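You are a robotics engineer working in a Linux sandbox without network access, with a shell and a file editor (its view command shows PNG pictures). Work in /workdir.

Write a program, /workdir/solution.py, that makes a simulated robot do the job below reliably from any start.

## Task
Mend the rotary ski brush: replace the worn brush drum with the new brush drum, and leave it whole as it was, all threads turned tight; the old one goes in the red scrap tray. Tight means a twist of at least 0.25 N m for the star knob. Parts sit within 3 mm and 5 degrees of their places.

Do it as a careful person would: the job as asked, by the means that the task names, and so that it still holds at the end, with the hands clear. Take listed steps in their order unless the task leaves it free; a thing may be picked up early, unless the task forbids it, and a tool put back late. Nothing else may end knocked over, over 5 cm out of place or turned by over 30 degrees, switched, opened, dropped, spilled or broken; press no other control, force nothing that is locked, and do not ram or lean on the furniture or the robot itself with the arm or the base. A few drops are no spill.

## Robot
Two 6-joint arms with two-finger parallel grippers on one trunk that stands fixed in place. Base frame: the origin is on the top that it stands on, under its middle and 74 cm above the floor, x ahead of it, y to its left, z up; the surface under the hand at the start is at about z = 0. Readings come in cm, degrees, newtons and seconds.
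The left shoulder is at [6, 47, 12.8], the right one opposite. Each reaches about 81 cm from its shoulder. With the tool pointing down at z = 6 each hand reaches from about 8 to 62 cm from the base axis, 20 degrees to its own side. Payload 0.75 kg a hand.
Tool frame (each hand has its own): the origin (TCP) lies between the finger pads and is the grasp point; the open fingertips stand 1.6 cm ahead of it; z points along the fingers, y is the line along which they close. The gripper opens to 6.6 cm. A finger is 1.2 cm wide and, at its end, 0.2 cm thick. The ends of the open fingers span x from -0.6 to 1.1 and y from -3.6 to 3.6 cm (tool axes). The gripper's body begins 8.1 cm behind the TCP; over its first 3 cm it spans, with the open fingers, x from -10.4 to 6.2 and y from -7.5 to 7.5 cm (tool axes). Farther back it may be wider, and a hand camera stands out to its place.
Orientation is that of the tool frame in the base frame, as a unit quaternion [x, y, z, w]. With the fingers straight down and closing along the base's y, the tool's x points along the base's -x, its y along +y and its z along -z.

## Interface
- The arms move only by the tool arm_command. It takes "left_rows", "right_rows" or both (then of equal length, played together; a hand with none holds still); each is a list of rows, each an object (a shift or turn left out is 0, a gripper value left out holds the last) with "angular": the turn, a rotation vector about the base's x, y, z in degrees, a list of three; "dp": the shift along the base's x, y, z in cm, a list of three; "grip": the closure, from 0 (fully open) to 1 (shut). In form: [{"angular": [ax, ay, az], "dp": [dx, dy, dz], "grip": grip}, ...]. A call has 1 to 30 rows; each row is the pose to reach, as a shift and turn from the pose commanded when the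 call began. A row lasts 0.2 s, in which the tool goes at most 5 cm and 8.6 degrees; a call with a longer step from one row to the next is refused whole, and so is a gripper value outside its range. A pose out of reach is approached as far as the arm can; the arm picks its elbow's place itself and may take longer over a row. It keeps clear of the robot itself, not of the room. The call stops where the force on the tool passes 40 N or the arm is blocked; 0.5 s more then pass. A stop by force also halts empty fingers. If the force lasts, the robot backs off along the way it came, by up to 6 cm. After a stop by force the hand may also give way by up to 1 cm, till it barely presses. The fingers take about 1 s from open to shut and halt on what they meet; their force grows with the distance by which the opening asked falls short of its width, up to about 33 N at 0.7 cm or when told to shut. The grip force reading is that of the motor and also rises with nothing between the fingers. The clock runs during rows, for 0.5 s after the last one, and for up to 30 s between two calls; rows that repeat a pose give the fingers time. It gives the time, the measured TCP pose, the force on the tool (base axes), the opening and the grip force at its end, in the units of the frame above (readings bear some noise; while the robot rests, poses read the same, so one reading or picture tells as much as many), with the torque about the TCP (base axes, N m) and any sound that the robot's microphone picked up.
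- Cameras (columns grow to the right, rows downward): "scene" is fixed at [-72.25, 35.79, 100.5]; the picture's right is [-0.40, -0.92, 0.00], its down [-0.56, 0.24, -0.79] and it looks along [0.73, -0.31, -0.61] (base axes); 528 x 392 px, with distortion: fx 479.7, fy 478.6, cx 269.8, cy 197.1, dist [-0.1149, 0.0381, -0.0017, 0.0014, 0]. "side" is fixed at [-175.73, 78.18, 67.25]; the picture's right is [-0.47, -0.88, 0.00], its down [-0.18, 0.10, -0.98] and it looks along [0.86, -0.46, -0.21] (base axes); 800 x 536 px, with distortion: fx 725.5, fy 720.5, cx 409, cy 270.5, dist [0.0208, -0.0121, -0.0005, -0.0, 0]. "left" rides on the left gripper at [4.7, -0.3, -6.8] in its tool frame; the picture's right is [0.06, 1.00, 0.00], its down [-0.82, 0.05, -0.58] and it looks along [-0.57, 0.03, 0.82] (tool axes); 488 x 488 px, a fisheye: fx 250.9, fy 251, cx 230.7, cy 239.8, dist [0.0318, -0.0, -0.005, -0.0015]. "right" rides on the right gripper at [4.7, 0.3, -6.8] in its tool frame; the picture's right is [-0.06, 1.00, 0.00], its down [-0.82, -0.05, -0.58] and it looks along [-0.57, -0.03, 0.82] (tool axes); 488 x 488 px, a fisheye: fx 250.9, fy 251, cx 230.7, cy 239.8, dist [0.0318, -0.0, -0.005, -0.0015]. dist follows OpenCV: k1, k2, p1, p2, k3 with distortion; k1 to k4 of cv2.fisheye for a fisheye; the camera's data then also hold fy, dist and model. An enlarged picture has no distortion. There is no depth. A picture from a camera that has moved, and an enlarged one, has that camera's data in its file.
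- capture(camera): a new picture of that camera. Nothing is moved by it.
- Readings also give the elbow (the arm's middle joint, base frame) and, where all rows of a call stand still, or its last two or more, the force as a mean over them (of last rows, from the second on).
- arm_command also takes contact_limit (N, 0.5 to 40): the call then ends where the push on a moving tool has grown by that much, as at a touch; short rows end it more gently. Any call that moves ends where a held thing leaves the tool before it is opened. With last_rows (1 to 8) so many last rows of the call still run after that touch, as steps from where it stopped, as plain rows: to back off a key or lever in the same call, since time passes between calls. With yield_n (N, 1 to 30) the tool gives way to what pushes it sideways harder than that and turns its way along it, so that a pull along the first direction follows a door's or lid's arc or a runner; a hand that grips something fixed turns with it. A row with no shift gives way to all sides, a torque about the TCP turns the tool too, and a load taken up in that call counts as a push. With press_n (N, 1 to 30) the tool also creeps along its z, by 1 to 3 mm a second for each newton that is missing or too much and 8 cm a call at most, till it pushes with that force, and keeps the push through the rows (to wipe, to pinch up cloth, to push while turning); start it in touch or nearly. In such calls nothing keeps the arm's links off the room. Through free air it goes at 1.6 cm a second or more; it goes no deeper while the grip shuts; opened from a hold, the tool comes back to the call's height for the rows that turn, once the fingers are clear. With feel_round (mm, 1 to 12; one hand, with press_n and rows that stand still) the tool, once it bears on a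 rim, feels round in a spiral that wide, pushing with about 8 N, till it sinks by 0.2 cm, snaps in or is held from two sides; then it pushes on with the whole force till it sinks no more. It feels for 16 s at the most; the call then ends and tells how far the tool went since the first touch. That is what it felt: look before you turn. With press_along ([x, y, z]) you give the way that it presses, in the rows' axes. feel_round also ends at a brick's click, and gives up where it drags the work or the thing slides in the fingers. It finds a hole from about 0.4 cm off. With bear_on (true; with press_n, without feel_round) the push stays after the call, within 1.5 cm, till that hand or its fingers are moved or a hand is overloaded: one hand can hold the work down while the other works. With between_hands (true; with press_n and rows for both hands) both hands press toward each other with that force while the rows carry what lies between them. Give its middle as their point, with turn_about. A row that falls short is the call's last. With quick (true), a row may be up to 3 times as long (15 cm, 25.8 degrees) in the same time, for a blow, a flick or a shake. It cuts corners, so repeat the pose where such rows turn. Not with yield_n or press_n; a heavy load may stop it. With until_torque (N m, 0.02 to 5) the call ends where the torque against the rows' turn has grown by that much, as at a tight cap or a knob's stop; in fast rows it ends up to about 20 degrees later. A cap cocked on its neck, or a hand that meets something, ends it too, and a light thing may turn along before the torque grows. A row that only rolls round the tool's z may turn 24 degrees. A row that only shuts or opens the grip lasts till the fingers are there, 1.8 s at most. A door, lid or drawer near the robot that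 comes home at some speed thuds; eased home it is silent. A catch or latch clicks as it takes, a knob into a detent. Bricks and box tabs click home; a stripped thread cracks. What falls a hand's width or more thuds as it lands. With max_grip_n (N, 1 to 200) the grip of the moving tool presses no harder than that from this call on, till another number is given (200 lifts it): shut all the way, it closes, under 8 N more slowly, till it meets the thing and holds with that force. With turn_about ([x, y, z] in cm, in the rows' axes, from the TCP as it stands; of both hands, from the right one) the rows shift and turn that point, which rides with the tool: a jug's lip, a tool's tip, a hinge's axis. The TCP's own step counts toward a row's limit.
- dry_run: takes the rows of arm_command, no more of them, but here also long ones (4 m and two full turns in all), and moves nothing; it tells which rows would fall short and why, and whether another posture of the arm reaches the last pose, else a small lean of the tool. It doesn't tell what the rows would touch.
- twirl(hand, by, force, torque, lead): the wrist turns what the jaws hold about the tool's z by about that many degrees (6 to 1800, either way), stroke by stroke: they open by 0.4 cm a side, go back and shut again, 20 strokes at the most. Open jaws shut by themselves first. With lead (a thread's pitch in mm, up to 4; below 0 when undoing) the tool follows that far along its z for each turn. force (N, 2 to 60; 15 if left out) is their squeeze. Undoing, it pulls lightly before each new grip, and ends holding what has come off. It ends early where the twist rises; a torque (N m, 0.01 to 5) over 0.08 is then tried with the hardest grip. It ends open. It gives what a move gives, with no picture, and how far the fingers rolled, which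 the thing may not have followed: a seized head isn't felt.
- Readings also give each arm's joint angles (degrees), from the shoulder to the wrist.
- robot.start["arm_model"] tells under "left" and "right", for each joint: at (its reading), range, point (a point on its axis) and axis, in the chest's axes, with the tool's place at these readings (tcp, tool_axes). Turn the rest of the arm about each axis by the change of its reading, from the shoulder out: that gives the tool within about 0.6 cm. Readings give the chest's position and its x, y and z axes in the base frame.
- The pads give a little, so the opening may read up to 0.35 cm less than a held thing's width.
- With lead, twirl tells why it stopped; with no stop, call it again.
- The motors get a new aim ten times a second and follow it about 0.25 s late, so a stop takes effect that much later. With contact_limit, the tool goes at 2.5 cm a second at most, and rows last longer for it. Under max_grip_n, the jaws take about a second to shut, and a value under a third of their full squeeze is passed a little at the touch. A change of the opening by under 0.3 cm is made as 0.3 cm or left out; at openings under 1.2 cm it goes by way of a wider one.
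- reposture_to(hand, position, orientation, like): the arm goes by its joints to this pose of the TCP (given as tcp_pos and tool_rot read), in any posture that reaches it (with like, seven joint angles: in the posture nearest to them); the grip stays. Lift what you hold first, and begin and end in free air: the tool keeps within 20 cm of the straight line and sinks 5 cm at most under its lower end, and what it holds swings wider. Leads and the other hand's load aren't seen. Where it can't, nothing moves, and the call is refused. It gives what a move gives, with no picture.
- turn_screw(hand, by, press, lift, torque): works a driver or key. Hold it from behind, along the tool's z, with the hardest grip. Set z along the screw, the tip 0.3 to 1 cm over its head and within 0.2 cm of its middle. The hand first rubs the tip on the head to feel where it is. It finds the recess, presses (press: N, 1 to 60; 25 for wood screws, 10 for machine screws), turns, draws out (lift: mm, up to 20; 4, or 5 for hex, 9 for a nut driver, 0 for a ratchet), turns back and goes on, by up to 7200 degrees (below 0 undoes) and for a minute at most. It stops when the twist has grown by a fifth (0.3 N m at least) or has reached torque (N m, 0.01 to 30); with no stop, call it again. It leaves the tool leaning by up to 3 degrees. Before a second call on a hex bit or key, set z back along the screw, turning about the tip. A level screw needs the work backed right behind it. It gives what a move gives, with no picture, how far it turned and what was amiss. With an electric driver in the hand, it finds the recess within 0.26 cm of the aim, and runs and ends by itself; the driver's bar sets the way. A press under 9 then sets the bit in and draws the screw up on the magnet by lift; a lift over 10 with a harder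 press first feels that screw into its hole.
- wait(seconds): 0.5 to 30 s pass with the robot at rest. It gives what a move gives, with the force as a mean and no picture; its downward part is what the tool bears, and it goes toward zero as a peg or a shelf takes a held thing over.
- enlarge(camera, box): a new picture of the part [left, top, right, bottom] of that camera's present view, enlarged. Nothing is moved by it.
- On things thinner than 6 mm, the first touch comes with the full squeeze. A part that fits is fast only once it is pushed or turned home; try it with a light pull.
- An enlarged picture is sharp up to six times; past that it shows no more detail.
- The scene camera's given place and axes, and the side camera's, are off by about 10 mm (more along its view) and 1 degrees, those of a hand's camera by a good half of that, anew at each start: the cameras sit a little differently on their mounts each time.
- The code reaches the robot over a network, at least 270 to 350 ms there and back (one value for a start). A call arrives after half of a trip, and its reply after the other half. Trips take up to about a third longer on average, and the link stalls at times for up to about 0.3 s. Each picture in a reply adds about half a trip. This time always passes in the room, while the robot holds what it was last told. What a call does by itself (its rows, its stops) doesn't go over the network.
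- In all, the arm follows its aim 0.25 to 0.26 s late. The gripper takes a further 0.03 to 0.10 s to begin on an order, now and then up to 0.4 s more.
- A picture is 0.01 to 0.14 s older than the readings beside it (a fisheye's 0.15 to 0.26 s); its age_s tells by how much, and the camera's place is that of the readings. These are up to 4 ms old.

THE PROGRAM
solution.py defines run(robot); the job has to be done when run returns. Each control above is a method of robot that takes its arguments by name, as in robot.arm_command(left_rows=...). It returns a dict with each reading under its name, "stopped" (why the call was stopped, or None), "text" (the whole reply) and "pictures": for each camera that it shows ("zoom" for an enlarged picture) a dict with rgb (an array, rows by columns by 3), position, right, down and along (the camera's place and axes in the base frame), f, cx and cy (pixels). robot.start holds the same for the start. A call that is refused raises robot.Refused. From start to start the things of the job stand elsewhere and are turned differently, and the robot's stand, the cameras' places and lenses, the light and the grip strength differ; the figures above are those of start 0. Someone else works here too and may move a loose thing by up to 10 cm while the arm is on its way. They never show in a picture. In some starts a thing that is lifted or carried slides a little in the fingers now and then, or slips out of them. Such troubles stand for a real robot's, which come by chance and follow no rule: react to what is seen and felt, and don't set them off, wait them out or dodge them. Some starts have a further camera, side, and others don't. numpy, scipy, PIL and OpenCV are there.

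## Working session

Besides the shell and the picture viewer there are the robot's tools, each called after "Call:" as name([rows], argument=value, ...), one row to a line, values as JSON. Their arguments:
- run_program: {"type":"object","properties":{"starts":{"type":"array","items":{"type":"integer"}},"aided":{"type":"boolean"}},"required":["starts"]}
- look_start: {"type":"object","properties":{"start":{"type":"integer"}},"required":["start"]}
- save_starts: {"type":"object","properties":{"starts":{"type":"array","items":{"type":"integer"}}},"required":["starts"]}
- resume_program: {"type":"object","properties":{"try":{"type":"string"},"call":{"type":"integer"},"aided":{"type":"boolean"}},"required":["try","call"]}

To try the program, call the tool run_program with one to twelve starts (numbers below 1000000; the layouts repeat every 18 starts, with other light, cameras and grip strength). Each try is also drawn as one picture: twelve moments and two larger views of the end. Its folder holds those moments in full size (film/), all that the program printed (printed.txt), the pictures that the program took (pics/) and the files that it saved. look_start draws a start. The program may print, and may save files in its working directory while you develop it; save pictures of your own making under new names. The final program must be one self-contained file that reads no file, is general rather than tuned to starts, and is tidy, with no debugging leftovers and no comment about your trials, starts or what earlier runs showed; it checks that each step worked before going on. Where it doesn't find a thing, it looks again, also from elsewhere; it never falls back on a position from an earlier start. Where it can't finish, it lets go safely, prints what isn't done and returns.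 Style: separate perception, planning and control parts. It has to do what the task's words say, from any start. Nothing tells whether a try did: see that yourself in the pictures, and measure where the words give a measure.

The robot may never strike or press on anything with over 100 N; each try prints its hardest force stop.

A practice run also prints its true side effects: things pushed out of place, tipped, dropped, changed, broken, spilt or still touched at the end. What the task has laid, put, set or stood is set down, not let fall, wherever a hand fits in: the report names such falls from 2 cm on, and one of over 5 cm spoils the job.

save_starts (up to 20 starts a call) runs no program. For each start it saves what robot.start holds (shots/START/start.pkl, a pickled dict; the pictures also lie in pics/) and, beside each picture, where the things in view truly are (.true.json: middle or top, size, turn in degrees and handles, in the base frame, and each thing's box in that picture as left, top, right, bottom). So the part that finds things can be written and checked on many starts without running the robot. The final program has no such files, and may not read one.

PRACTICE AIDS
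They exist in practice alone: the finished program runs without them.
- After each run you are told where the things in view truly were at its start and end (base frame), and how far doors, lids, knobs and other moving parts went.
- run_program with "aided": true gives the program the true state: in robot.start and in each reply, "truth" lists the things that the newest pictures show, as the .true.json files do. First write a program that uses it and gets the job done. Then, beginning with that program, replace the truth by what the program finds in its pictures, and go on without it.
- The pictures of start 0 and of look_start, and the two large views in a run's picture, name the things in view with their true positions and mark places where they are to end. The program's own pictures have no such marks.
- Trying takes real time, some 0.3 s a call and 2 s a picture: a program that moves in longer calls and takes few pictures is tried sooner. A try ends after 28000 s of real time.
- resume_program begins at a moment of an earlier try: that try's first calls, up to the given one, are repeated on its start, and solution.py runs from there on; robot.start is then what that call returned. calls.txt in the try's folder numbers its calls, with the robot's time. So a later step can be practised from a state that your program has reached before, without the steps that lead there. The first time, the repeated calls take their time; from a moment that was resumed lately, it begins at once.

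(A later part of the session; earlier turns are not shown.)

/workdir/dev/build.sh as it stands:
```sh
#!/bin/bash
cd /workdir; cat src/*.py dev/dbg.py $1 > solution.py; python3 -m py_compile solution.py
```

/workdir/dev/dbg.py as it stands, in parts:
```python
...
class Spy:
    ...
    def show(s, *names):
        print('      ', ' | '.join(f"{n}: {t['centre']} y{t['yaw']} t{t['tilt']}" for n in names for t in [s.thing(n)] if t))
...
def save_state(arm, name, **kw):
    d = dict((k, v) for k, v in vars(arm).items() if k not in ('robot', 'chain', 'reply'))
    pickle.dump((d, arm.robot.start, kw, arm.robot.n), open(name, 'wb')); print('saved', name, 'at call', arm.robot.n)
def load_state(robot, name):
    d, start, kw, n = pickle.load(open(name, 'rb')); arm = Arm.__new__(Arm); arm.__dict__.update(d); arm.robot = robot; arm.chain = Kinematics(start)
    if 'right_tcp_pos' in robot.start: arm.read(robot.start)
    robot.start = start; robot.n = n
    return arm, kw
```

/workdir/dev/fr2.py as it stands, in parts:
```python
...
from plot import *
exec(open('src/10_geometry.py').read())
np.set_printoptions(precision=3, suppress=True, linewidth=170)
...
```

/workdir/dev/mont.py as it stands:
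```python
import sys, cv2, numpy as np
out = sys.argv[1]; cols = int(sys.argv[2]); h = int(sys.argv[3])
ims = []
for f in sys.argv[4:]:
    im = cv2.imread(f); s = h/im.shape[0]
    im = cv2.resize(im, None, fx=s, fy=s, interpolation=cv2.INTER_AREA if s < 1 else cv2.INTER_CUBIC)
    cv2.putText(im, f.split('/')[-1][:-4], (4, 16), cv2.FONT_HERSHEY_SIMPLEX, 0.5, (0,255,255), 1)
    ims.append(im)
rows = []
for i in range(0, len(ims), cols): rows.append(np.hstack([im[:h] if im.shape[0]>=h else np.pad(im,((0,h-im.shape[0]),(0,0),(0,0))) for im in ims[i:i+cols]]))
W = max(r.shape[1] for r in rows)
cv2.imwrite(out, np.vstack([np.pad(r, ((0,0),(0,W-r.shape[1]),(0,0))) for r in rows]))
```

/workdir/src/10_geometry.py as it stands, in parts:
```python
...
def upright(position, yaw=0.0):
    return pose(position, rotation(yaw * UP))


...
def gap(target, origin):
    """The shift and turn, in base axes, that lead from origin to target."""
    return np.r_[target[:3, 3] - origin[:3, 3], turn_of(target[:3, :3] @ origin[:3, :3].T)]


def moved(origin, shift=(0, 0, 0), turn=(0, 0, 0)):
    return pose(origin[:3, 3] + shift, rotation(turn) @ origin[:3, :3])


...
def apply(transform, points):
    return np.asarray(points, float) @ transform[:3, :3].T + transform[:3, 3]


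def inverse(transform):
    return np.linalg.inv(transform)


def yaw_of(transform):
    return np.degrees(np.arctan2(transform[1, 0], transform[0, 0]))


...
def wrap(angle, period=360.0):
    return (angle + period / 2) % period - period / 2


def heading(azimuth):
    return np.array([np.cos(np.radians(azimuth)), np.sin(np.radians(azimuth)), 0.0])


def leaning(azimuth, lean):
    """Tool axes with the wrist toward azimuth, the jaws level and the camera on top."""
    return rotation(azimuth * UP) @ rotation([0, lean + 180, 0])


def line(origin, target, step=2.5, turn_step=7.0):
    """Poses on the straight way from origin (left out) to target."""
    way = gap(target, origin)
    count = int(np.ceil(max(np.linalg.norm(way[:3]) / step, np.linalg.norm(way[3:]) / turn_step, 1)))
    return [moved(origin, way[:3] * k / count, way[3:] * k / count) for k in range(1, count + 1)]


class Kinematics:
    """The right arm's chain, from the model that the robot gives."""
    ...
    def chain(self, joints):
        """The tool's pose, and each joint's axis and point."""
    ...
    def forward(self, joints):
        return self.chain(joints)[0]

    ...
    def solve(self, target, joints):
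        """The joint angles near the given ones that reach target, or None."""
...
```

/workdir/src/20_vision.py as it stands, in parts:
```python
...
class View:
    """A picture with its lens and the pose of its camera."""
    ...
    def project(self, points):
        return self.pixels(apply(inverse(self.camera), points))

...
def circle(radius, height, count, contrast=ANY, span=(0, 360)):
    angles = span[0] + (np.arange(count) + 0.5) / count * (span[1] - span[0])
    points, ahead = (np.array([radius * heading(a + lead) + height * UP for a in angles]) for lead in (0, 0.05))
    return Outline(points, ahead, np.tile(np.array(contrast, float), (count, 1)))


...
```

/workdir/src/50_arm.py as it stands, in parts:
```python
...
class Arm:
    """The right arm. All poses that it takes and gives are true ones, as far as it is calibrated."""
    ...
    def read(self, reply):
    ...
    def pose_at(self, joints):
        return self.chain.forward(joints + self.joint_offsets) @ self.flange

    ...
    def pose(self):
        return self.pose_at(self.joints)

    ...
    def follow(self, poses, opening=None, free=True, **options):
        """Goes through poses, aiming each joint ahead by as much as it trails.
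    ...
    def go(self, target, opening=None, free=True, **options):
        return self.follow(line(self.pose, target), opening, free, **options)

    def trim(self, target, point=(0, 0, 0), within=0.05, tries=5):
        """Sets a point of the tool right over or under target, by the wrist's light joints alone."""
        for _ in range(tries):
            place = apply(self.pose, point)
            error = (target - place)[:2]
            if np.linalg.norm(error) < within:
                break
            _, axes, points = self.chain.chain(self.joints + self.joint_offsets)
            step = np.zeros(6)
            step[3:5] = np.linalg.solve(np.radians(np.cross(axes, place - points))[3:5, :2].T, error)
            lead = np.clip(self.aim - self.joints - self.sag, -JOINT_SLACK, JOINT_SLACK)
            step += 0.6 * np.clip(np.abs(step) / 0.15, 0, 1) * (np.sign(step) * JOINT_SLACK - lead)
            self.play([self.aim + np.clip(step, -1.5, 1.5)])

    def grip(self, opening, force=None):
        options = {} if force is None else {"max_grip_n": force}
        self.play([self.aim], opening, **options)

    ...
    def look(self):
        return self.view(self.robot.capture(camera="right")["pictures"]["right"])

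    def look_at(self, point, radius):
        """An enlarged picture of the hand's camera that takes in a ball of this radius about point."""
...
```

View /workdir/tmp/m.png

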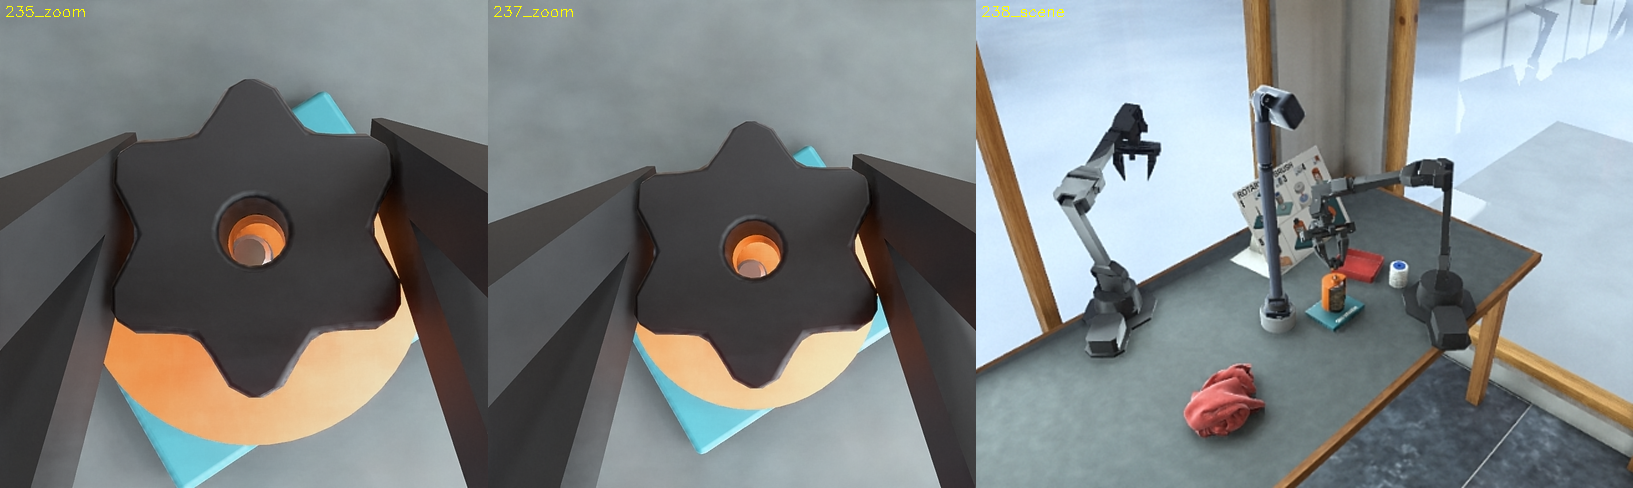

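```bash
cd /workdir; cat > dev/e12.py <<'E'
def run(robot):
    robot = Spy(robot); arm = Arm(robot)
    for lean in (30, 62, 52):
        T = pose([30,-38,8], leaning(-80, lean)) if lean != 30 else pose([30,-38,4], leaning(-80, lean))
        T = pose([28,-20,T[2,3]], leaning(-70, lean))
        arm.go(moved(T, [0,0,3])); arm.go(T); print(lean, 'above', gap(arm.pose, T))
        a0 = arm.aim.copy()
        ok = arm.follow(line(arm.pose, moved(T, [0,0,-T[2,3]]), 0.5), contact_limit=6)
        print(lean, ok, arm.pose[:3,3], arm.force, arm.torque, arm.reply['stopped'])
        if lean == 52: robot.enlarge(camera='scene', box=[200,120,420,300])
        r = robot.arm_command(right_rows=[{'dp':[0,0,2]}]); p = arm.pose[:3,3].copy(); arm.read(r); print('  after +2:', arm.pose[:3,3]-p, arm.force)
        arm.aim = arm.joints + arm.sag
        arm.go(moved(T, [0,0,3]))
E
dev/build.sh dev/e12.py; python3 - <<'E'
import json
for s in range(18):
    seen={}
    import glob
    for f in glob.glob(f'/workdir/shots/{s}/pics/*.true.json'):
        d=json.load(open(f)); d=d if isinstance(d,list) else d.get('things',d)
        for t in d: seen[t['name']]=t
    print(s, *[(n.split()[-1], seen[n]['centre'][:2], seen[n]['yaw']) for n in ('star knob','new brush drum','red scrap tray','leaflet') if n in seen])
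E
```

```text
0 ('knob', [3.5, -16.3], -45.0) ('drum', [12.2, 0.0], -148.0) ('tray', [31.1, -26.8], 177.0)
1 ('knob', [7.1, -12.7], -45.0) ('drum', [32.2, -25.2], 38.0) ('tray', [19.6, -33.8], -115.0)
2 ('knob', [10.6, -16.3], -45.0) ('drum', [49.7, -30.4], 180.0) ('tray', [34.3, -25.2], 67.0) ('leaflet', [56.9, -8.5], -54.0)
3 ('knob', [3.5, -16.3], -45.0) ('drum', [16.2, -36.3], 112.0) ('tray', [24.4, -24.6], 66.0) ('leaflet', [41.3, -4.0], -38.0)
4 ('knob', [3.5, -16.3], -45.0) ('drum', [17.5, -20.1], 9.0) ('tray', [52.3, -27.9], 60.0) ('leaflet', [32.8, 7.0], -36.0)
5 ('knob', [10.6, -16.3], -45.0) ('drum', [25.4, -36.1], 178.0) ('tray', [32.5, -18.4], 20.0)
6 ('knob', [10.6, -16.3], -45.0) ('drum', [55.6, -25.6], 0.0) ('tray', [39.5, -21.8], -160.0)
7 ('knob', [10.6, -16.3], -45.0) ('drum', [15.4, -35.8], 41.0)
8 ('knob', [10.6, -16.3], -45.0) ('drum', [15.8, -29.5], -105.0) ('tray', [37.4, -26.5], -165.0)
9 ('knob', [10.6, -16.3], -45.0) ('drum', [46.7, -31.5], 107.0) ('tray', [33.0, -19.4], 17.0)
10 ('knob', [10.6, -16.3], -45.0) ('drum', [54.5, -29.7], 87.0) ('tray', [29.5, -37.1], -179.0)
11 ('knob', [3.5, -16.3], -45.0) ('drum', [40.0, -30.8], 134.0) ('tray', [21.9, -27.8], 92.0) ('leaflet', [50.4, -10.2], -43.0)
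12 ('knob', [10.6, -16.3], -45.0) ('drum', [28.7, -13.3], 94.0) ('tray', [33.2, -28.0], -155.0)
13 ('knob', [10.6, -16.3], -45.0) ('drum', [48.0, -27.9], 111.0) ('tray', [23.4, -30.3], -27.0)
14 ('knob', [10.6, -16.3], -45.0) ('drum', [21.9, -6.1], 61.0) ('tray', [25.4, -32.7], 122.0) ('leaflet', [57.7, -8.8], -47.0)
15 ('knob', [7.1, -12.7], -45.0) ('drum', [33.0, -26.3], -31.0) ('tray', [20.5, -33.1], -32.0) ('leaflet', [39.1, 2.8], -34.0)
16 ('knob', [7.1, -12.7], -45.0) ('drum', [6.1, -32.8], -57.0) ('tray', [26.9, -20.1], -141.0)
17 ('knob', [10.6, -16.3], -45.0) ('drum', [27.2, -15.3], 5.0) ('tray', [27.0, -37.8], 24.0)
```

```bash
cd /workdir; sed -i 's/T = pose(\[28,-20,T\[2,3\]\], leaning(-70, lean))/T = pose([26,-28,T[2,3]], leaning(-70, lean))/' dev/e12.py; dev/build.sh dev/e12.py
```

```text
(no output)
```

Call:
run_program(starts=[6], aided=true)

```text
start 6: the program ran to its end; ended at 27 s after 16 calls; force stops 0; side effects: none; picture: runs/015_start6/film.png
truly, at the start (base frame, cm): new brush drum middle [55.6, -25.6, 3.5], turned 0.0 degrees; clamp disc middle [10.6, -16.3, 10.4], turned -45.0 degrees; dust guard middle [11.5, -15.4, 7.8], turned -45.0 degrees; star knob middle [10.6, -16.3, 13.5], turned -45.0 degrees; worn brush drum middle [10.6, -16.3, 6.3], turned -45.0 degrees; scrap top [39.5, -21.8, 0.4], turned -160.0 degrees; red scrap tray middle [39.5, -21.8, 1.5], turned -160.0 degrees
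truly, at the end (base frame, cm): new brush drum middle [55.6, -25.6, 3.5], turned 0.0 degrees; clamp disc middle [10.6, -16.3, 10.4], turned -45.0 degrees; dust guard middle [11.5, -15.4, 7.8], turned -45.0 degrees; star knob middle [10.6, -16.3, 13.5], turned -45.0 degrees; worn brush drum middle [10.6, -16.3, 6.3], turned -45.0 degrees; scrap top [39.5, -21.8, 0.4], turned -160.0 degrees; red scrap tray middle [39.5, -21.8, 1.5], turned -160.0 degrees; brush stand middle [10.6, -16.3, 6.6], turned -45.0 degrees; leaflet middle [52.3, -0.1, 13.3], turned -44.0 degrees
30 above [-0.27 -0.11 -0.11 -0.77  0.35 -0.17]
   >> 3 ["stopped in row 7 (right hand): the force on the tool changed by as much as was asked; the commanded pose now lies on the row's line, as far along as the tool got"]
30 False [ 25.72 -28.2    1.56] [ 1.1  1.5 -0.7] [0.09 0.02 0.08] stopped in row 7 (right hand): the force on the tool changed by as much as was asked; the commanded pose now lies on the row's line, as far along as the tool got
  after +2: [-0.55 -0.35  1.52] [-0.3 -1.4 -4.7]
62 above [ 0.01  0.1   0.28  0.23 -0.34 -1.06]
   >> 8 ["stopped in row 10 (right hand): the force on the tool changed by as much as was asked; the commanded pose now lies on the row's line, as far along as the tool got"]
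62 False [ 25.93 -27.93   4.83] [ 3.3  0.5 -0.9] [-0.42 -0.23  0.22] stopped in row 10 (right hand): the force on the tool changed by as much as was asked; the commanded pose now lies on the row's line, as far along as the tool got
  after +2: [-0.17 -0.06  1.61] [ 2.7  1.1 -5.1]
52 above [-0.19  0.1   0.07 -0.07  0.22  0.07]
   >> 13 ["stopped in row 14 (right hand): the force on the tool changed by as much as was asked; the commanded pose now lies on the row's line, as far along as the tool got"]
52 False [ 25.66 -28.     2.36] [ 0.5 -0.1  3.8] [-0.92 -0.32 -0.13] stopped in row 14 (right hand): the force on the tool changed by as much as was asked; the commanded pose now lies on the row's line, as far along as the tool got
  after +2: [-0.26 -0.08  1.7 ] [ 2.5  2.  -4.5]
```

```bash
cd /workdir; python3 dev/mont.py tmp/m.png 3 488 runs/015_start6/pics/*zoom.png runs/015_start6/film/06* runs/015_start6/film/07*
```

```text
(no output)
```

View /workdir/tmp/m.png

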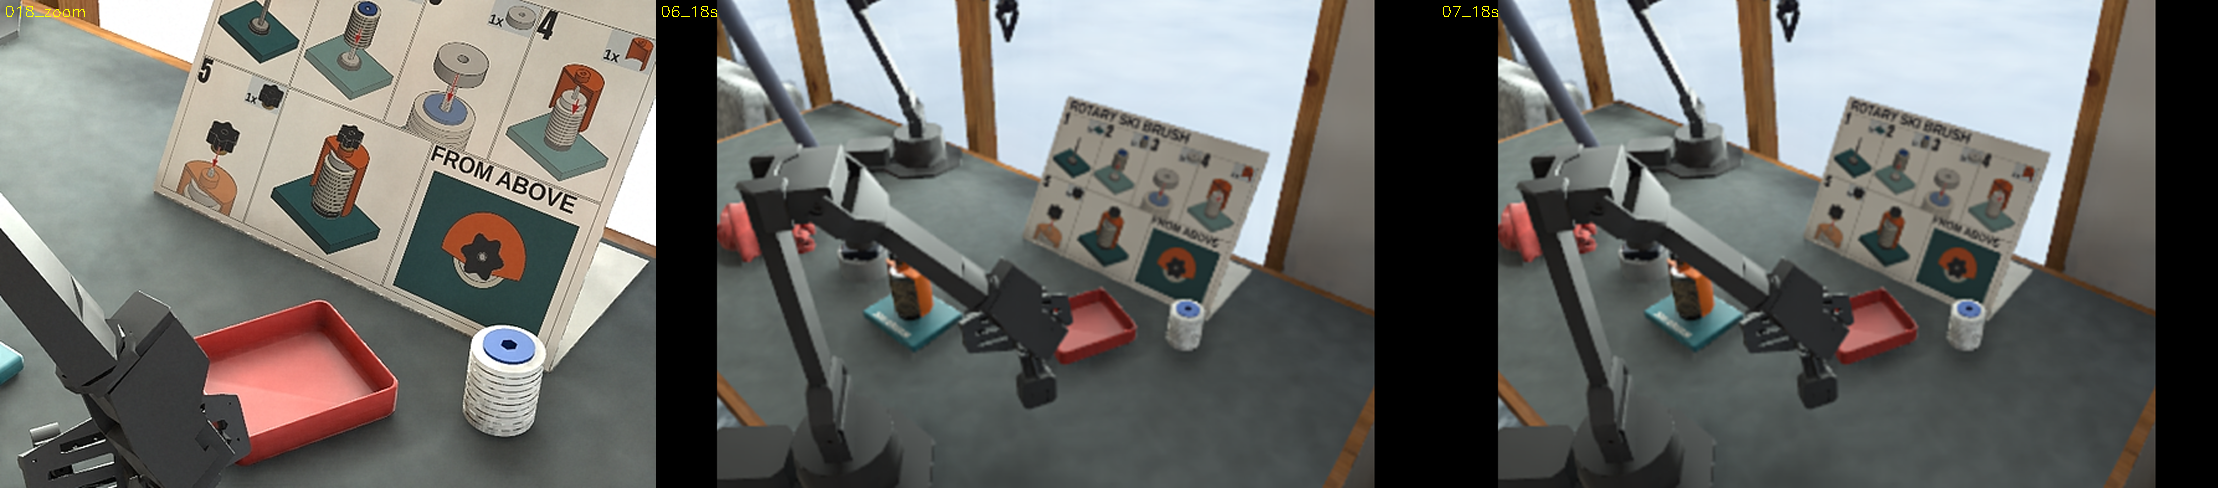

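```bash
cd /workdir
cat > dev/lib.py <<'E'
import glob, json, pickle, sys, os
for _f in sorted(glob.glob('/workdir/src/*.py')): exec(compile(open(_f).read(), _f, 'exec'))
exec(open('/workdir/dev/dbg.py').read())
def shot(s):
    start = pickle.load(open(f'/workdir/shots/{s}/start.pkl','rb')); seen = {}
    for f in glob.glob(f'/workdir/shots/{s}/pics/*.true.json'):
        d = json.load(open(f)); d = d if isinstance(d, list) else d.get('things', d)
        for t in d: seen[t['name']] = t
    return start, seen
E
cat > dev/top.py <<'E'
exec(open('/workdir/dev/lib.py').read())
tiles=[]
for s in range(18):
    start,seen=shot(s); v=View(start['pictures']['scene'])
    xs=np.arange(85,-25,-0.35); ys=np.arange(25,-75,-0.35)
    P=np.stack([*np.meshgrid(xs,ys,indexing='ij'),np.zeros((len(xs),len(ys)))],-1)
    im=cv2.remap(v.rgb[:,:,::-1],*np.moveaxis(v.project(P).astype(np.float32),-1,0),cv2.INTER_LINEAR)
    im=np.ascontiguousarray((255*(im/255.)**0.75).astype(np.uint8))
    px=lambda p:(int((25-p[1])/0.35),int((85-p[0])/0.35))
    for n,c in (('brush stand',(255,255,0)),('new brush drum',(255,0,0)),('red scrap tray',(0,0,255)),('leaflet',(0,255,255))):
        if n in seen:
            t=seen[n]; T=upright(np.r_[t['centre'][:2],0],t['yaw']); a,b=t['size'][:2]
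            cv2.polylines(im,[np.array([px(p) for p in apply(T,[(a/2,b/2,0),(-a/2,b/2,0),(-a/2,-b/2,0),(a/2,-b/2,0)])])],True,c,1)
    cv2.circle(im,px((6,-47)),3,(0,255,0),-1); cv2.circle(im,px((0,0)),3,(0,255,0),-1); cv2.putText(im,str(s),(3,16),0,0.6,(0,255,255),2); tiles.append(im)
cv2.imwrite('tmp/m.png',np.vstack([np.hstack(tiles[i:i+6]) for i in (0,6,12)]))
E
python3 dev/top.py
```

```text
(no output)
```

View /workdir/tmp/m.png

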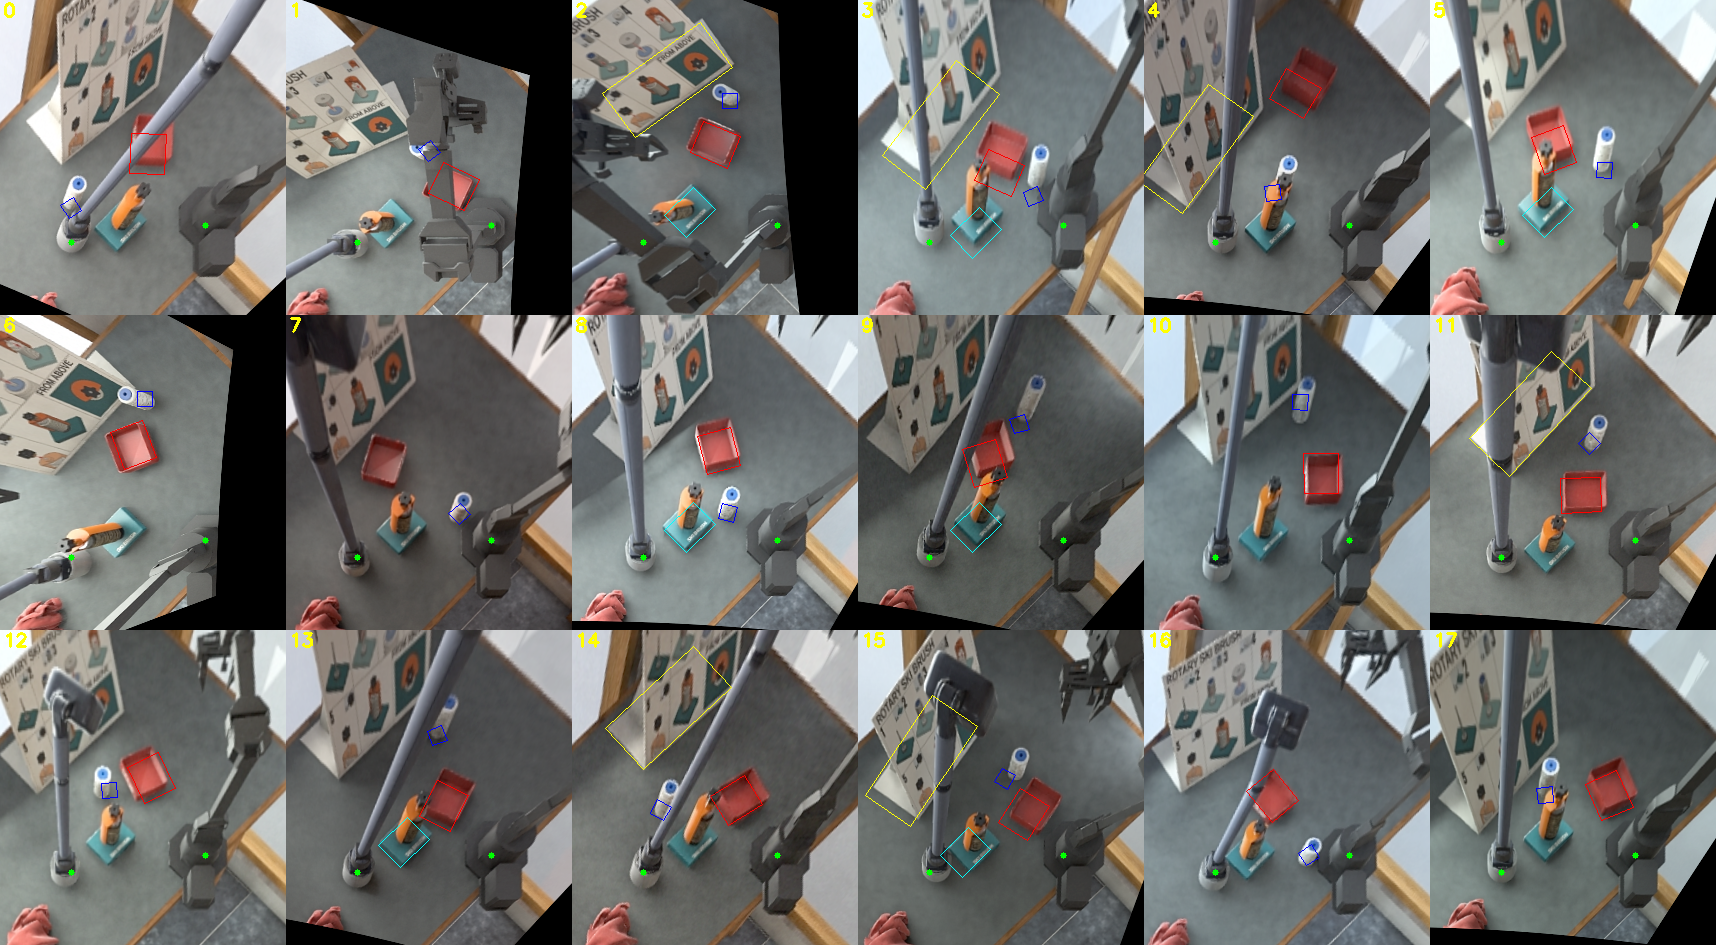

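```bash
cd /workdir; python3 - <<'E'
s=open('src/10_geometry.py').read()
s=s.rstrip('\n')+'''

    def posture(self, target):
        """The joint angles that reach target with the elbow up and the wrist bent down, or None."""
        wrist = apply(target @ inverse(self.tool), self.points[4]) - self.points[0]
        joints = np.array([np.degrees(np.arctan2(wrist[1], wrist[0])), 0, 90, 0, 90, 0])
        straight = self.forward(joints)
        tilt = Rotation.align_vectors([target[:3, 2]], [straight[:3, 2]])[0].as_matrix()
        joints[5] = yaw_of((tilt @ straight[:3, :3]).T @ target[:3, :3]) * np.sign(self.axes[5] @ self.tool[:3, 2])
        joints = self.solve(target, joints)
        return None if joints is None else wrap(joints)


'''
open('src/10_geometry.py','w').write(s)
s=open('src/50_arm.py').read()
s=s.replace('''    def trim(''','''    def swing(self, target, opening=None):
        """Goes to target with all joints turning evenly."""
        joints = self.chain.posture(target @ inverse(self.flange)) - self.joint_offsets
        way = [self.pose_at(self.joints + share * (joints - self.joints)) for share in np.linspace(0, 1, 41)]
        length = max(max(np.linalg.norm(gap(b, a)[:3]) / 4, np.linalg.norm(gap(b, a)[3:]) / 7) for a, b in zip(way, way[1:]))
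        shares = np.linspace(0, 1, int(np.ceil(40 * length)) + 1)[1:]
        return self.follow([self.pose_at(self.joints + share * (joints - self.joints)) for share in shares], opening)

    def trim(''')
open('src/50_arm.py','w').write(s)
E
cat > dev/t1.py <<'E'
exec(open('/workdir/dev/lib.py').read())
start,seen=shot(3); K=Kinematics(start)
for p,l in (((3,-16,14),42),((36,-52,2),42),((36,-52,20),42),((46,-50,2),42),((28,-56,2),42),((55,-26,6),35),((24,-25,7),35),((16,-36,6),35),((6,-33,6),35),((12,0,6),35)):
    print(p)
    out=[]
    for az in range(-180,180,30):
        q=K.posture(pose(p,leaning(az,l)))
        ok=q is not None and (q>K.range[:,0]).all() and (q<K.range[:,1]).all() and -66<q[0]<76
        if ok: out.append(f'{az}:{q.round().astype(int).tolist()}')
    print('   ',' '.join(out).replace(', ',','))
E
python3 dev/t1.py
```

```text
(3, -16, 14)
    -30:[71,-12,131,48,62,77] 0:[72,0,117,40,81,58]
(36, -52, 2)
    -180:[-17,-5,157,138,17,28] -150:[-32,1,148,80,37,48] -120:[-35,10,134,54,55,44] -90:[-31,19,120,37,71,37] -60:[-24,26,107,23,84,25] -30:[-16,30,100,10,92,11] 0:[-7,30,99,-4,93,-5] 30:[2,27,104,-18,87,-20] 60:[10,22,115,-32,76,-33] 90:[16,14,129,-47,61,-42] 120:[16,4,143,-69,44,-48] 150:[5,-4,155,-107,24,-43]
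(36, -52, 20)
    -180:[-17,-34,136,18,39,153] -150:[-32,-25,130,43,61,101] -120:[-35,-12,118,42,81,75] -90:[-31,1,105,35,98,56] -60:[-24,10,93,25,112,38] -30:[-16,15,85,11,120,16] 0:[-7,16,84,-5,122,-8] 30:[2,12,89,-20,116,-30] 60:[10,4,100,-32,104,-50] 90:[16,-7,113,-40,88,-68] 120:[16,-20,126,-44,69,-90] 150:[5,-32,135,-33,46,-128]
(46, -50, 2)
    -180:[-6,8,138,-29,-9,-156] -150:[-19,12,131,80,31,61] -120:[-24,20,117,56,53,57] -90:[-22,30,100,40,74,48] -60:[-17,39,83,27,92,35] -30:[-11,45,71,13,104,18] 0:[-3,47,67,-2,108,-3] 30:[4,43,74,-17,101,-23] 60:[10,36,88,-31,87,-39] 90:[15,27,105,-44,68,-51] 120:[14,18,122,-62,47,-59] 150:[7,10,134,-90,24,-60]
(28, -56, 2)
    -180:[-46,-14,166,97,29,44] -150:[-56,-3,154,64,48,41] -120:[-53,6,141,44,62,35] -90:[-46,14,128,29,73,27] -60:[-36,19,119,16,81,16] -30:[-25,21,115,3,85,3] 0:[-14,20,117,-10,84,-10] 30:[-4,17,123,-22,78,-22] 60:[5,10,134,-36,68,-31] 90:[11,2,147,-53,55,-38] 120:[10,-8,161,-77,40,-43] 150:[-12,-18,170,-135,17,-30]
(55, -26, 6)
    -180:[29,23,98,-33,31,-127] -150:[21,22,101,13,23,161] -120:[14,26,93,39,41,109] -90:[11,35,77,38,65,85] -60:[11,48,53,33,91,68] 90:[34,59,33,-30,107,-61] 120:[36,42,65,-36,79,-76] 150:[34,31,86,-40,54,-95]
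(24, -25, 7)
    -180:[74,-10,142,-48,48,-74] -150:[64,-20,151,-46,26,-108] -120:[45,-22,152,30,18,138] -90:[30,-14,146,50,40,83] -60:[27,-4,135,42,59,61] -30:[30,6,123,31,73,45] 0:[37,13,113,20,84,29] 30:[45,17,107,8,91,12] 60:[53,17,106,-4,92,-6] 90:[62,14,110,-16,87,-23] 120:[69,9,119,-27,78,-39] 150:[74,0,130,-38,65,-55]
(16, -36, 6)
    -120:[14,-63,171,32,51,118] -90:[-3,-39,165,40,63,66] -60:[4,-23,156,34,68,45] -30:[15,-13,147,25,74,32] 0:[27,-6,141,16,78,19] 30:[40,-3,137,6,81,7] 60:[53,-3,136,-4,81,-5] 90:[66,-6,140,-14,79,-17]
(6, -33, 6)
    -60:[36,-51,169,39,64,77] -30:[40,-30,161,36,68,51] 0:[51,-18,152,28,72,36] 30:[63,-10,144,19,77,24]
(12, 0, 6)
    -60:[72,17,109,44,38,101] -30:[69,25,95,40,61,78] 0:[70,36,76,33,83,61] 30:[73,46,57,24,103,43]
```

```bash
cd /workdir; cat >> dev/dbg.py <<'E'
def keep(views, tag, v):
    views.append((tag, v.picture, v.camera, v.tool))
E
cat > dev/e13.py <<'E'
def run(robot):
    robot = Spy(robot); arm, kw = load_state(robot, '/workdir/runs/014_start3/state.pkl'); stand = kw['stand']
    arm.grip(0); views = []
    S = stand[:3,3].copy(); y0 = yaw_of(stand); L = 42
    def rep(tag, tgt, *names):
        print(tag, 'err', gap(arm.pose, tgt), 'F', arm.force, 'w', arm.opening, 't', arm.reply['t']); robot.show(*names)
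    def hand(axis, z, az, back=0.0): return pose(np.r_[axis[:2], z] + back*heading(az), leaning(az, L))
    def park(spot, z, name, az=-90, back=0.0):
        arm.swing(hand(spot, arm.pose[2,3], az, back)); arm.go(hand(spot, z+1.0, az, back)); rep('over '+name, hand(spot, z+1, az, back), name)
        keep(views, 'held '+name, arm.look_at(arm.pose[:3,3], 4.5))
        arm.go(hand(spot, z-0.15, az, back), free=False); rep('down', hand(spot, z, az, back), name)
        arm.grip(6.6); arm.go(hand(spot, z+5, az, back)); keep(views, 'parked '+name, arm.look_at(np.r_[spot, z], 5)); rep('left', hand(spot, z, az), name)
        arm.go(hand(spot, 24, az, back)); arm.swing(hand(S, 24, -14))
    def take(z, lift, name, back=0.0, opening=6.6):
        arm.go(hand(S, 17, -14)); keep(views, 'above '+name, arm.look_at(S+[0,0,11], 6.5))
        arm.go(hand(S, 14.5, -14)); keep(views, 'near '+name, arm.look_at(S+[0,0,11], 4.5))
        T = hand(S, z, -14, back); arm.go(T, opening); rep('at '+name, T, name, 'brush stand')
        arm.grip(0); rep('gripped', T, name, 'brush stand'); keep(views, 'gripped '+name, arm.look_at(S+[0,0,z], 4.5))
        for h in lift:
            arm.go(moved(T, [0,0,h])); rep(f'lift {h}', moved(T, [0,0,h]), name, 'brush stand')
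    arm.go(hand(S, 22, y0+60))
    park((36,-48), 14.85-13.15, 'star knob')
    take(12.8, (1, 3, 11.5), 'dust guard', 0.85)
    park((47,-50), 12.8-3.2, 'dust guard', back=0.85)
    take(11.35, (1, 4, 9), 'clamp disc', 0.6)
    park((31,-55), 11.35-9.8, 'clamp disc', az=-100, back=0.6)
    save_state(arm, 'state_a.pkl', stand=stand)
    take(8.3, (1, 4, 8, 12.5), 'worn brush drum')
    keep(views, 'bare', arm.look())
    save_state(arm, 'state.pkl', stand=stand)
    pickle.dump(views, open('views.pkl', 'wb'))
E
dev/build.sh dev/e13.py
```

```text
(no output)
```

Call:
resume_program(try="014_start3", call=198, aided=true)

```text
start 3: the program ran to its end; ended at 473 s after 61 calls; force stops 0; side effects: sb worn is still touched; picture: runs/016_start3/film.png
truly, at the start (base frame, cm): new brush drum middle [16.2, -36.3, 3.5], turned 112.0 degrees; clamp disc middle [3.5, -16.3, 10.4], turned -45.0 degrees; dust guard middle [4.4, -15.4, 7.8], turned -45.0 degrees; star knob middle [3.5, -16.3, 13.5], turned -45.0 degrees; worn brush drum middle [3.5, -16.3, 6.3], turned -45.0 degrees; scrap top [24.4, -24.6, 0.4], turned 66.0 degrees; red scrap tray middle [24.4, -24.6, 1.5], turned 66.0 degrees; leaflet middle [41.3, -4.0, 13.3], turned -38.0 degrees; brush stand middle [3.5, -16.3, 6.6], turned -45.0 degrees
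truly, at the end (base frame, cm): new brush drum middle [16.2, -36.3, 3.5], turned 112.0 degrees; clamp disc middle [31.4, -54.9, 0.6], turned -129.0 degrees; dust guard middle [50.9, -51.2, 4.6], turned -117.0 degrees; star knob middle [36.4, -48.3, 1.2], turned -152.0 degrees; worn brush drum middle [3.5, -16.2, 18.8], turned -43.0 degrees; scrap top [24.4, -24.6, 0.4], turned 66.0 degrees; brush stand middle [3.3, -16.3, 6.6], turned -43.0 degrees; red scrap tray middle [24.4, -24.6, 1.5], turned 66.0 degrees; leaflet middle [41.3, -4.0, 13.3], turned -38.0 degrees
[ 0.1  0.2 -3.8] w 6.6 t 421.2
       dust guard: [50.9, -51.2, 4.6] y-117.0 t0
at clamp disc err [ 0.03  0.11  0.33  0.27 -0.21  0.  ] F [-1.   1.1  3.1] w 6.6 t 433.8
       clamp disc: [3.3, -16.3, 10.4] y-43.0 t0 | brush stand: [3.3, -16.3, 6.6] y-43.0 t0
gripped err [ 0.01  0.05  0.26  0.27  0.08 -0.09] F [-1.5 -1.5  3.4] w 4.29 t 435.8
       clamp disc: [3.4, -16.2, 10.4] y-43.0 t0 | brush stand: [3.3, -16.3, 6.6] y-43.0 t0
lift 1 err [ 0.02  0.07 -0.04 -0.18  0.07  0.07] F [ 0.1 -0.6 -5.2] w 4.29 t 437.6
       clamp disc: [3.4, -16.2, 11.1] y-43.0 t0 | brush stand: [3.3, -16.3, 6.6] y-43.0 t0
lift 4 err [ 0.06  0.12  0.04  0.03 -0.1  -0.13] F [ 0.1  0.5 -5.3] w 4.29 t 439.1
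       clamp disc: [3.4, -16.2, 14.2] y-44.0 t0 | brush stand: [3.3, -16.3, 6.6] y-43.0 t0
lift 9 err [ 0.15  0.27 -0.03 -0.05 -0.25  0.51] F [ 0.2  0.8 -4.9] w 4.29 t 440.4
       clamp disc: [3.5, -16.0, 19.1] y-43.0 t0 | brush stand: [3.3, -16.3, 6.6] y-43.0 t0
over clamp disc err [-0.21  0.71  0.25  0.1  -0.49 -0.54] F [ 0.7 -1.9  2.4] w 4.29 t 447.2
       clamp disc: [31.3, -54.8, 1.4] y-130.0 t0
down err [-0.09  0.64  0.42  0.59 -0.58 -0.12] F [-7.1  4.5 13.1] w 4.29 t 449.0
       clamp disc: [31.4, -54.9, 0.6] y-129.0 t0
left err [-0.13 -0.06  5.17  0.37 -0.63 -0.04] F [-0.8 -0.7 -4.4] w 6.58 t 451.7
       clamp disc: [31.4, -54.9, 0.6] y-129.0 t0
saved state_a.pkl at call 151
at worn brush drum err [ 0.13  0.07  0.02  0.17 -0.07  0.22] F [-0.2  0.5  3.6] w 6.58 t 464.5
       worn brush drum: [3.3, -16.3, 6.3] y-43.0 t0 | brush stand: [3.3, -16.3, 6.6] y-43.0 t0
gripped err [ 0.11  0.   -0.06 -0.01 -0.01  0.22] F [2.9 0.7 5.1] w 5.24 t 466.3
       worn brush drum: [3.3, -16.3, 6.3] y-43.0 t0 | brush stand: [3.3, -16.3, 6.6] y-43.0 t0
lift 1 err [ 0.12 -0.04 -0.18 -0.58  0.05  0.01] F [-0.9 -0.3 -6.9] w 5.24 t 468.0
       worn brush drum: [3.4, -16.3, 7.2] y-44.0 t1 | brush stand: [3.3, -16.3, 6.6] y-43.0 t0
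lift 4 err [ 0.11  0.01  0.09 -0.12 -0.14 -0.07] F [-0.5 -0.5 -4.9] w 5.24 t 469.3
       worn brush drum: [3.4, -16.3, 10.5] y-44.0 t0 | brush stand: [3.3, -16.3, 6.6] y-43.0 t0
lift 8 err [ 0.17  0.14 -0.16 -0.42 -0.11  0.5 ] F [-0.8 -2.  -6.4] w 5.24 t 470.6
       worn brush drum: [3.4, -16.2, 14.2] y-43.0 t0 | brush stand: [3.3, -16.3, 6.6] y-43.0 t0
lift 12.5 err [ 0.17  0.07 -0.17  0.06 -0.41  0.56] F [-0.4  1.1 -4.5] w 5.24 t 471.9
       worn brush drum: [3.5, -16.2, 18.7] y-43.0 t0 | brush stand: [3.3, -16.3, 6.6] y-43.0 t0
saved state.pkl at call 163
```

```bash
cd /workdir; R=$(ls -d runs/* | tail -1); cut -c1-200 $R/printed.txt | head -50; python3 dev/mont.py tmp/m.png 4 400 $R/pics/*.png
```

```text
over star knob err [-0.61  0.61  0.3   0.74 -0.62 -0.68] F [ 1.  -0.2  3.6] w 3.55 t 386.6
       star knob: [36.0, -48.0, 2.1] y-152.0 t0
down err [-0.24  0.34  0.37  0.49 -0.8  -0.52] F [-6.2  2.4  8.7] w 3.55 t 388.3
       star knob: [36.3, -48.3, 1.2] y-152.0 t0
left err [-0.14  0.26  5.06  0.56 -0.78 -0.09] F [ 0.   0.3 -4.4] w 6.6 t 391.3
       star knob: [36.4, -48.3, 1.2] y-152.0 t0
at dust guard err [-0.07  0.12  0.2   0.06 -0.02 -0.12] F [-0.4  0.3  2.3] w 6.6 t 403.3
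       dust guard: [4.2, -15.4, 7.8] y-43.0 t0 | brush stand: [3.3, -16.3, 6.6] y-43.0 t0
gripped err [-0.08  0.02 -0.02 -0.18  0.22  0.02] F [-1.6 -1.2  0.6] w 2.21 t 405.0
       dust guard: [4.2, -15.4, 7.8] y-43.0 t0 | brush stand: [3.3, -16.3, 6.6] y-43.0 t0
lift 1 err [ 0.01  0.01 -0.05 -0.51 -0.01 -0.03] F [-1.3  0.1 -5.6] w 2.21 t 406.7
       dust guard: [4.3, -15.4, 8.8] y-43.0 t0 | brush stand: [3.3, -16.3, 6.6] y-43.0 t0
lift 3 err [ 0.05  0.06 -0.02 -0.21 -0.29  0.01] F [-0.3  0.1 -5. ] w 2.21 t 407.8
       dust guard: [4.3, -15.4, 10.8] y-43.0 t0 | brush stand: [3.3, -16.3, 6.6] y-43.0 t0
lift 11.5 err [ 0.09  0.2  -0.2  -0.18 -0.31  0.24] F [-0.4 -0.4 -4.4] w 2.21 t 409.6
       dust guard: [4.4, -15.3, 19.2] y-43.0 t0 | brush stand: [3.3, -16.3, 6.6] y-43.0 t0
over dust guard err [-0.36  0.32 -0.13  0.62  0.02  0.09] F [0.8 0.6 1. ] w 2.21 t 416.4
       dust guard: [48.2, -51.0, 5.3] y-119.0 t1
down err [-0.08  0.2   0.16  0.46 -0.29 -0.14] F [-7.5  4.5  4.9] w 2.19 t 418.2
       dust guard: [48.6, -51.2, 4.6] y-119.0 t0
left err [ 0.11 -0.68  4.63  0.5  -0.11 -0.51] F [ 0.1  0.2 -3.8] w 6.6 t 421.2
       dust guard: [50.9, -51.2, 4.6] y-117.0 t0
at clamp disc err [ 0.03  0.11  0.33  0.27 -0.21  0.  ] F [-1.   1.1  3.1] w 6.6 t 433.8
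       clamp disc: [3.3, -16.3, 10.4] y-43.0 t0 | brush stand: [3.3, -16.3, 6.6] y-43.0 t0
gripped err [ 0.01  0.05  0.26  0.27  0.08 -0.09] F [-1.5 -1.5  3.4] w 4.29 t 435.8
       clamp disc: [3.4, -16.2, 10.4] y-43.0 t0 | brush stand: [3.3, -16.3, 6.6] y-43.0 t0
lift 1 err [ 0.02  0.07 -0.04 -0.18  0.07  0.07] F [ 0.1 -0.6 -5.2] w 4.29 t 437.6
       clamp disc: [3.4, -16.2, 11.1] y-43.0 t0 | brush stand: [3.3, -16.3, 6.6] y-43.0 t0
lift 4 err [ 0.06  0.12  0.04  0.03 -0.1  -0.13] F [ 0.1  0.5 -5.3] w 4.29 t 439.1
       clamp disc: [3.4, -16.2, 14.2] y-44.0 t0 | brush stand: [3.3, -16.3, 6.6] y-43.0 t0
lift 9 err [ 0.15  0.27 -0.03 -0.05 -0.25  0.51] F [ 0.2  0.8 -4.9] w 4.29 t 440.4
       clamp disc: [3.5, -16.0, 19.1] y-43.0 t0 | brush stand: [3.3, -16.3, 6.6] y-43.0 t0
over clamp disc err [-0.21  0.71  0.25  0.1  -0.49 -0.54] F [ 0.7 -1.9  2.4] w 4.29 t 447.2
       clamp disc: [31.3, -54.8, 1.4] y-130.0 t0
down err [-0.09  0.64  0.42  0.59 -0.58 -0.12] F [-7.1  4.5 13.1] w 4.29 t 449.0
       clamp disc: [31.4, -54.9, 0.6] y-129.0 t0
left err [-0.13 -0.06  5.17  0.37 -0.63 -0.04] F [-0.8 -0.7 -4.4] w 6.58 t 451.7
       clamp disc: [31.4, -54.9, 0.6] y-129.0 t0
saved state_a.pkl at call 151
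at worn brush drum err [ 0.13  0.07  0.02  0.17 -0.07  0.22] F [-0.2  0.5  3.6] w 6.58 t 464.5
       worn brush drum: [3.3, -16.3, 6.3] y-43.0 t0 | brush stand: [3.3, -16.3, 6.6] y-43.0 t0
gripped err [ 0.11  0.   -0.06 -0.01 -0.01  0.22] F [2.9 0.7 5.1] w 5.24 t 466.3
       worn brush drum: [3.3, -16.3, 6.3] y-43.0 t0 | brush stand: [3.3, -16.3, 6.6] y-43.0 t0
lift 1 err [ 0.12 -0.04 -0.18 -0.58  0.05  0.01] F [-0.9 -0.3 -6.9] w 5.24 t 468.0
       worn brush drum: [3.4, -16.3, 7.2] y-44.0 t1 | brush stand: [3.3, -16.3, 6.6] y-43.0 t0
lift 4 err [ 0.11  0.01  0.09 -0.12 -0.14 -0.07] F [-0.5 -0.5 -4.9] w 5.24 t 469.3
       worn brush drum: [3.4, -16.3, 10.5] y-44.0 t0 | brush stand: [3.3, -16.3, 6.6] y-43.0 t0
lift 8 err [ 0.17  0.14 -0.16 -0.42 -0.11  0.5 ] F [-0.8 -2.  -6.4] w 5.24 t 470.6
       worn brush drum: [3.4, -16.2, 14.2] y-43.0 t0 | brush stand: [3.3, -16.3, 6.6] y-43.0 t0
lift 12.5 err [ 0.17  0.07 -0.17  0.06 -0.41  0.56] F [-0.4  1.1 -4.5] w 5.24 t 471.9
```

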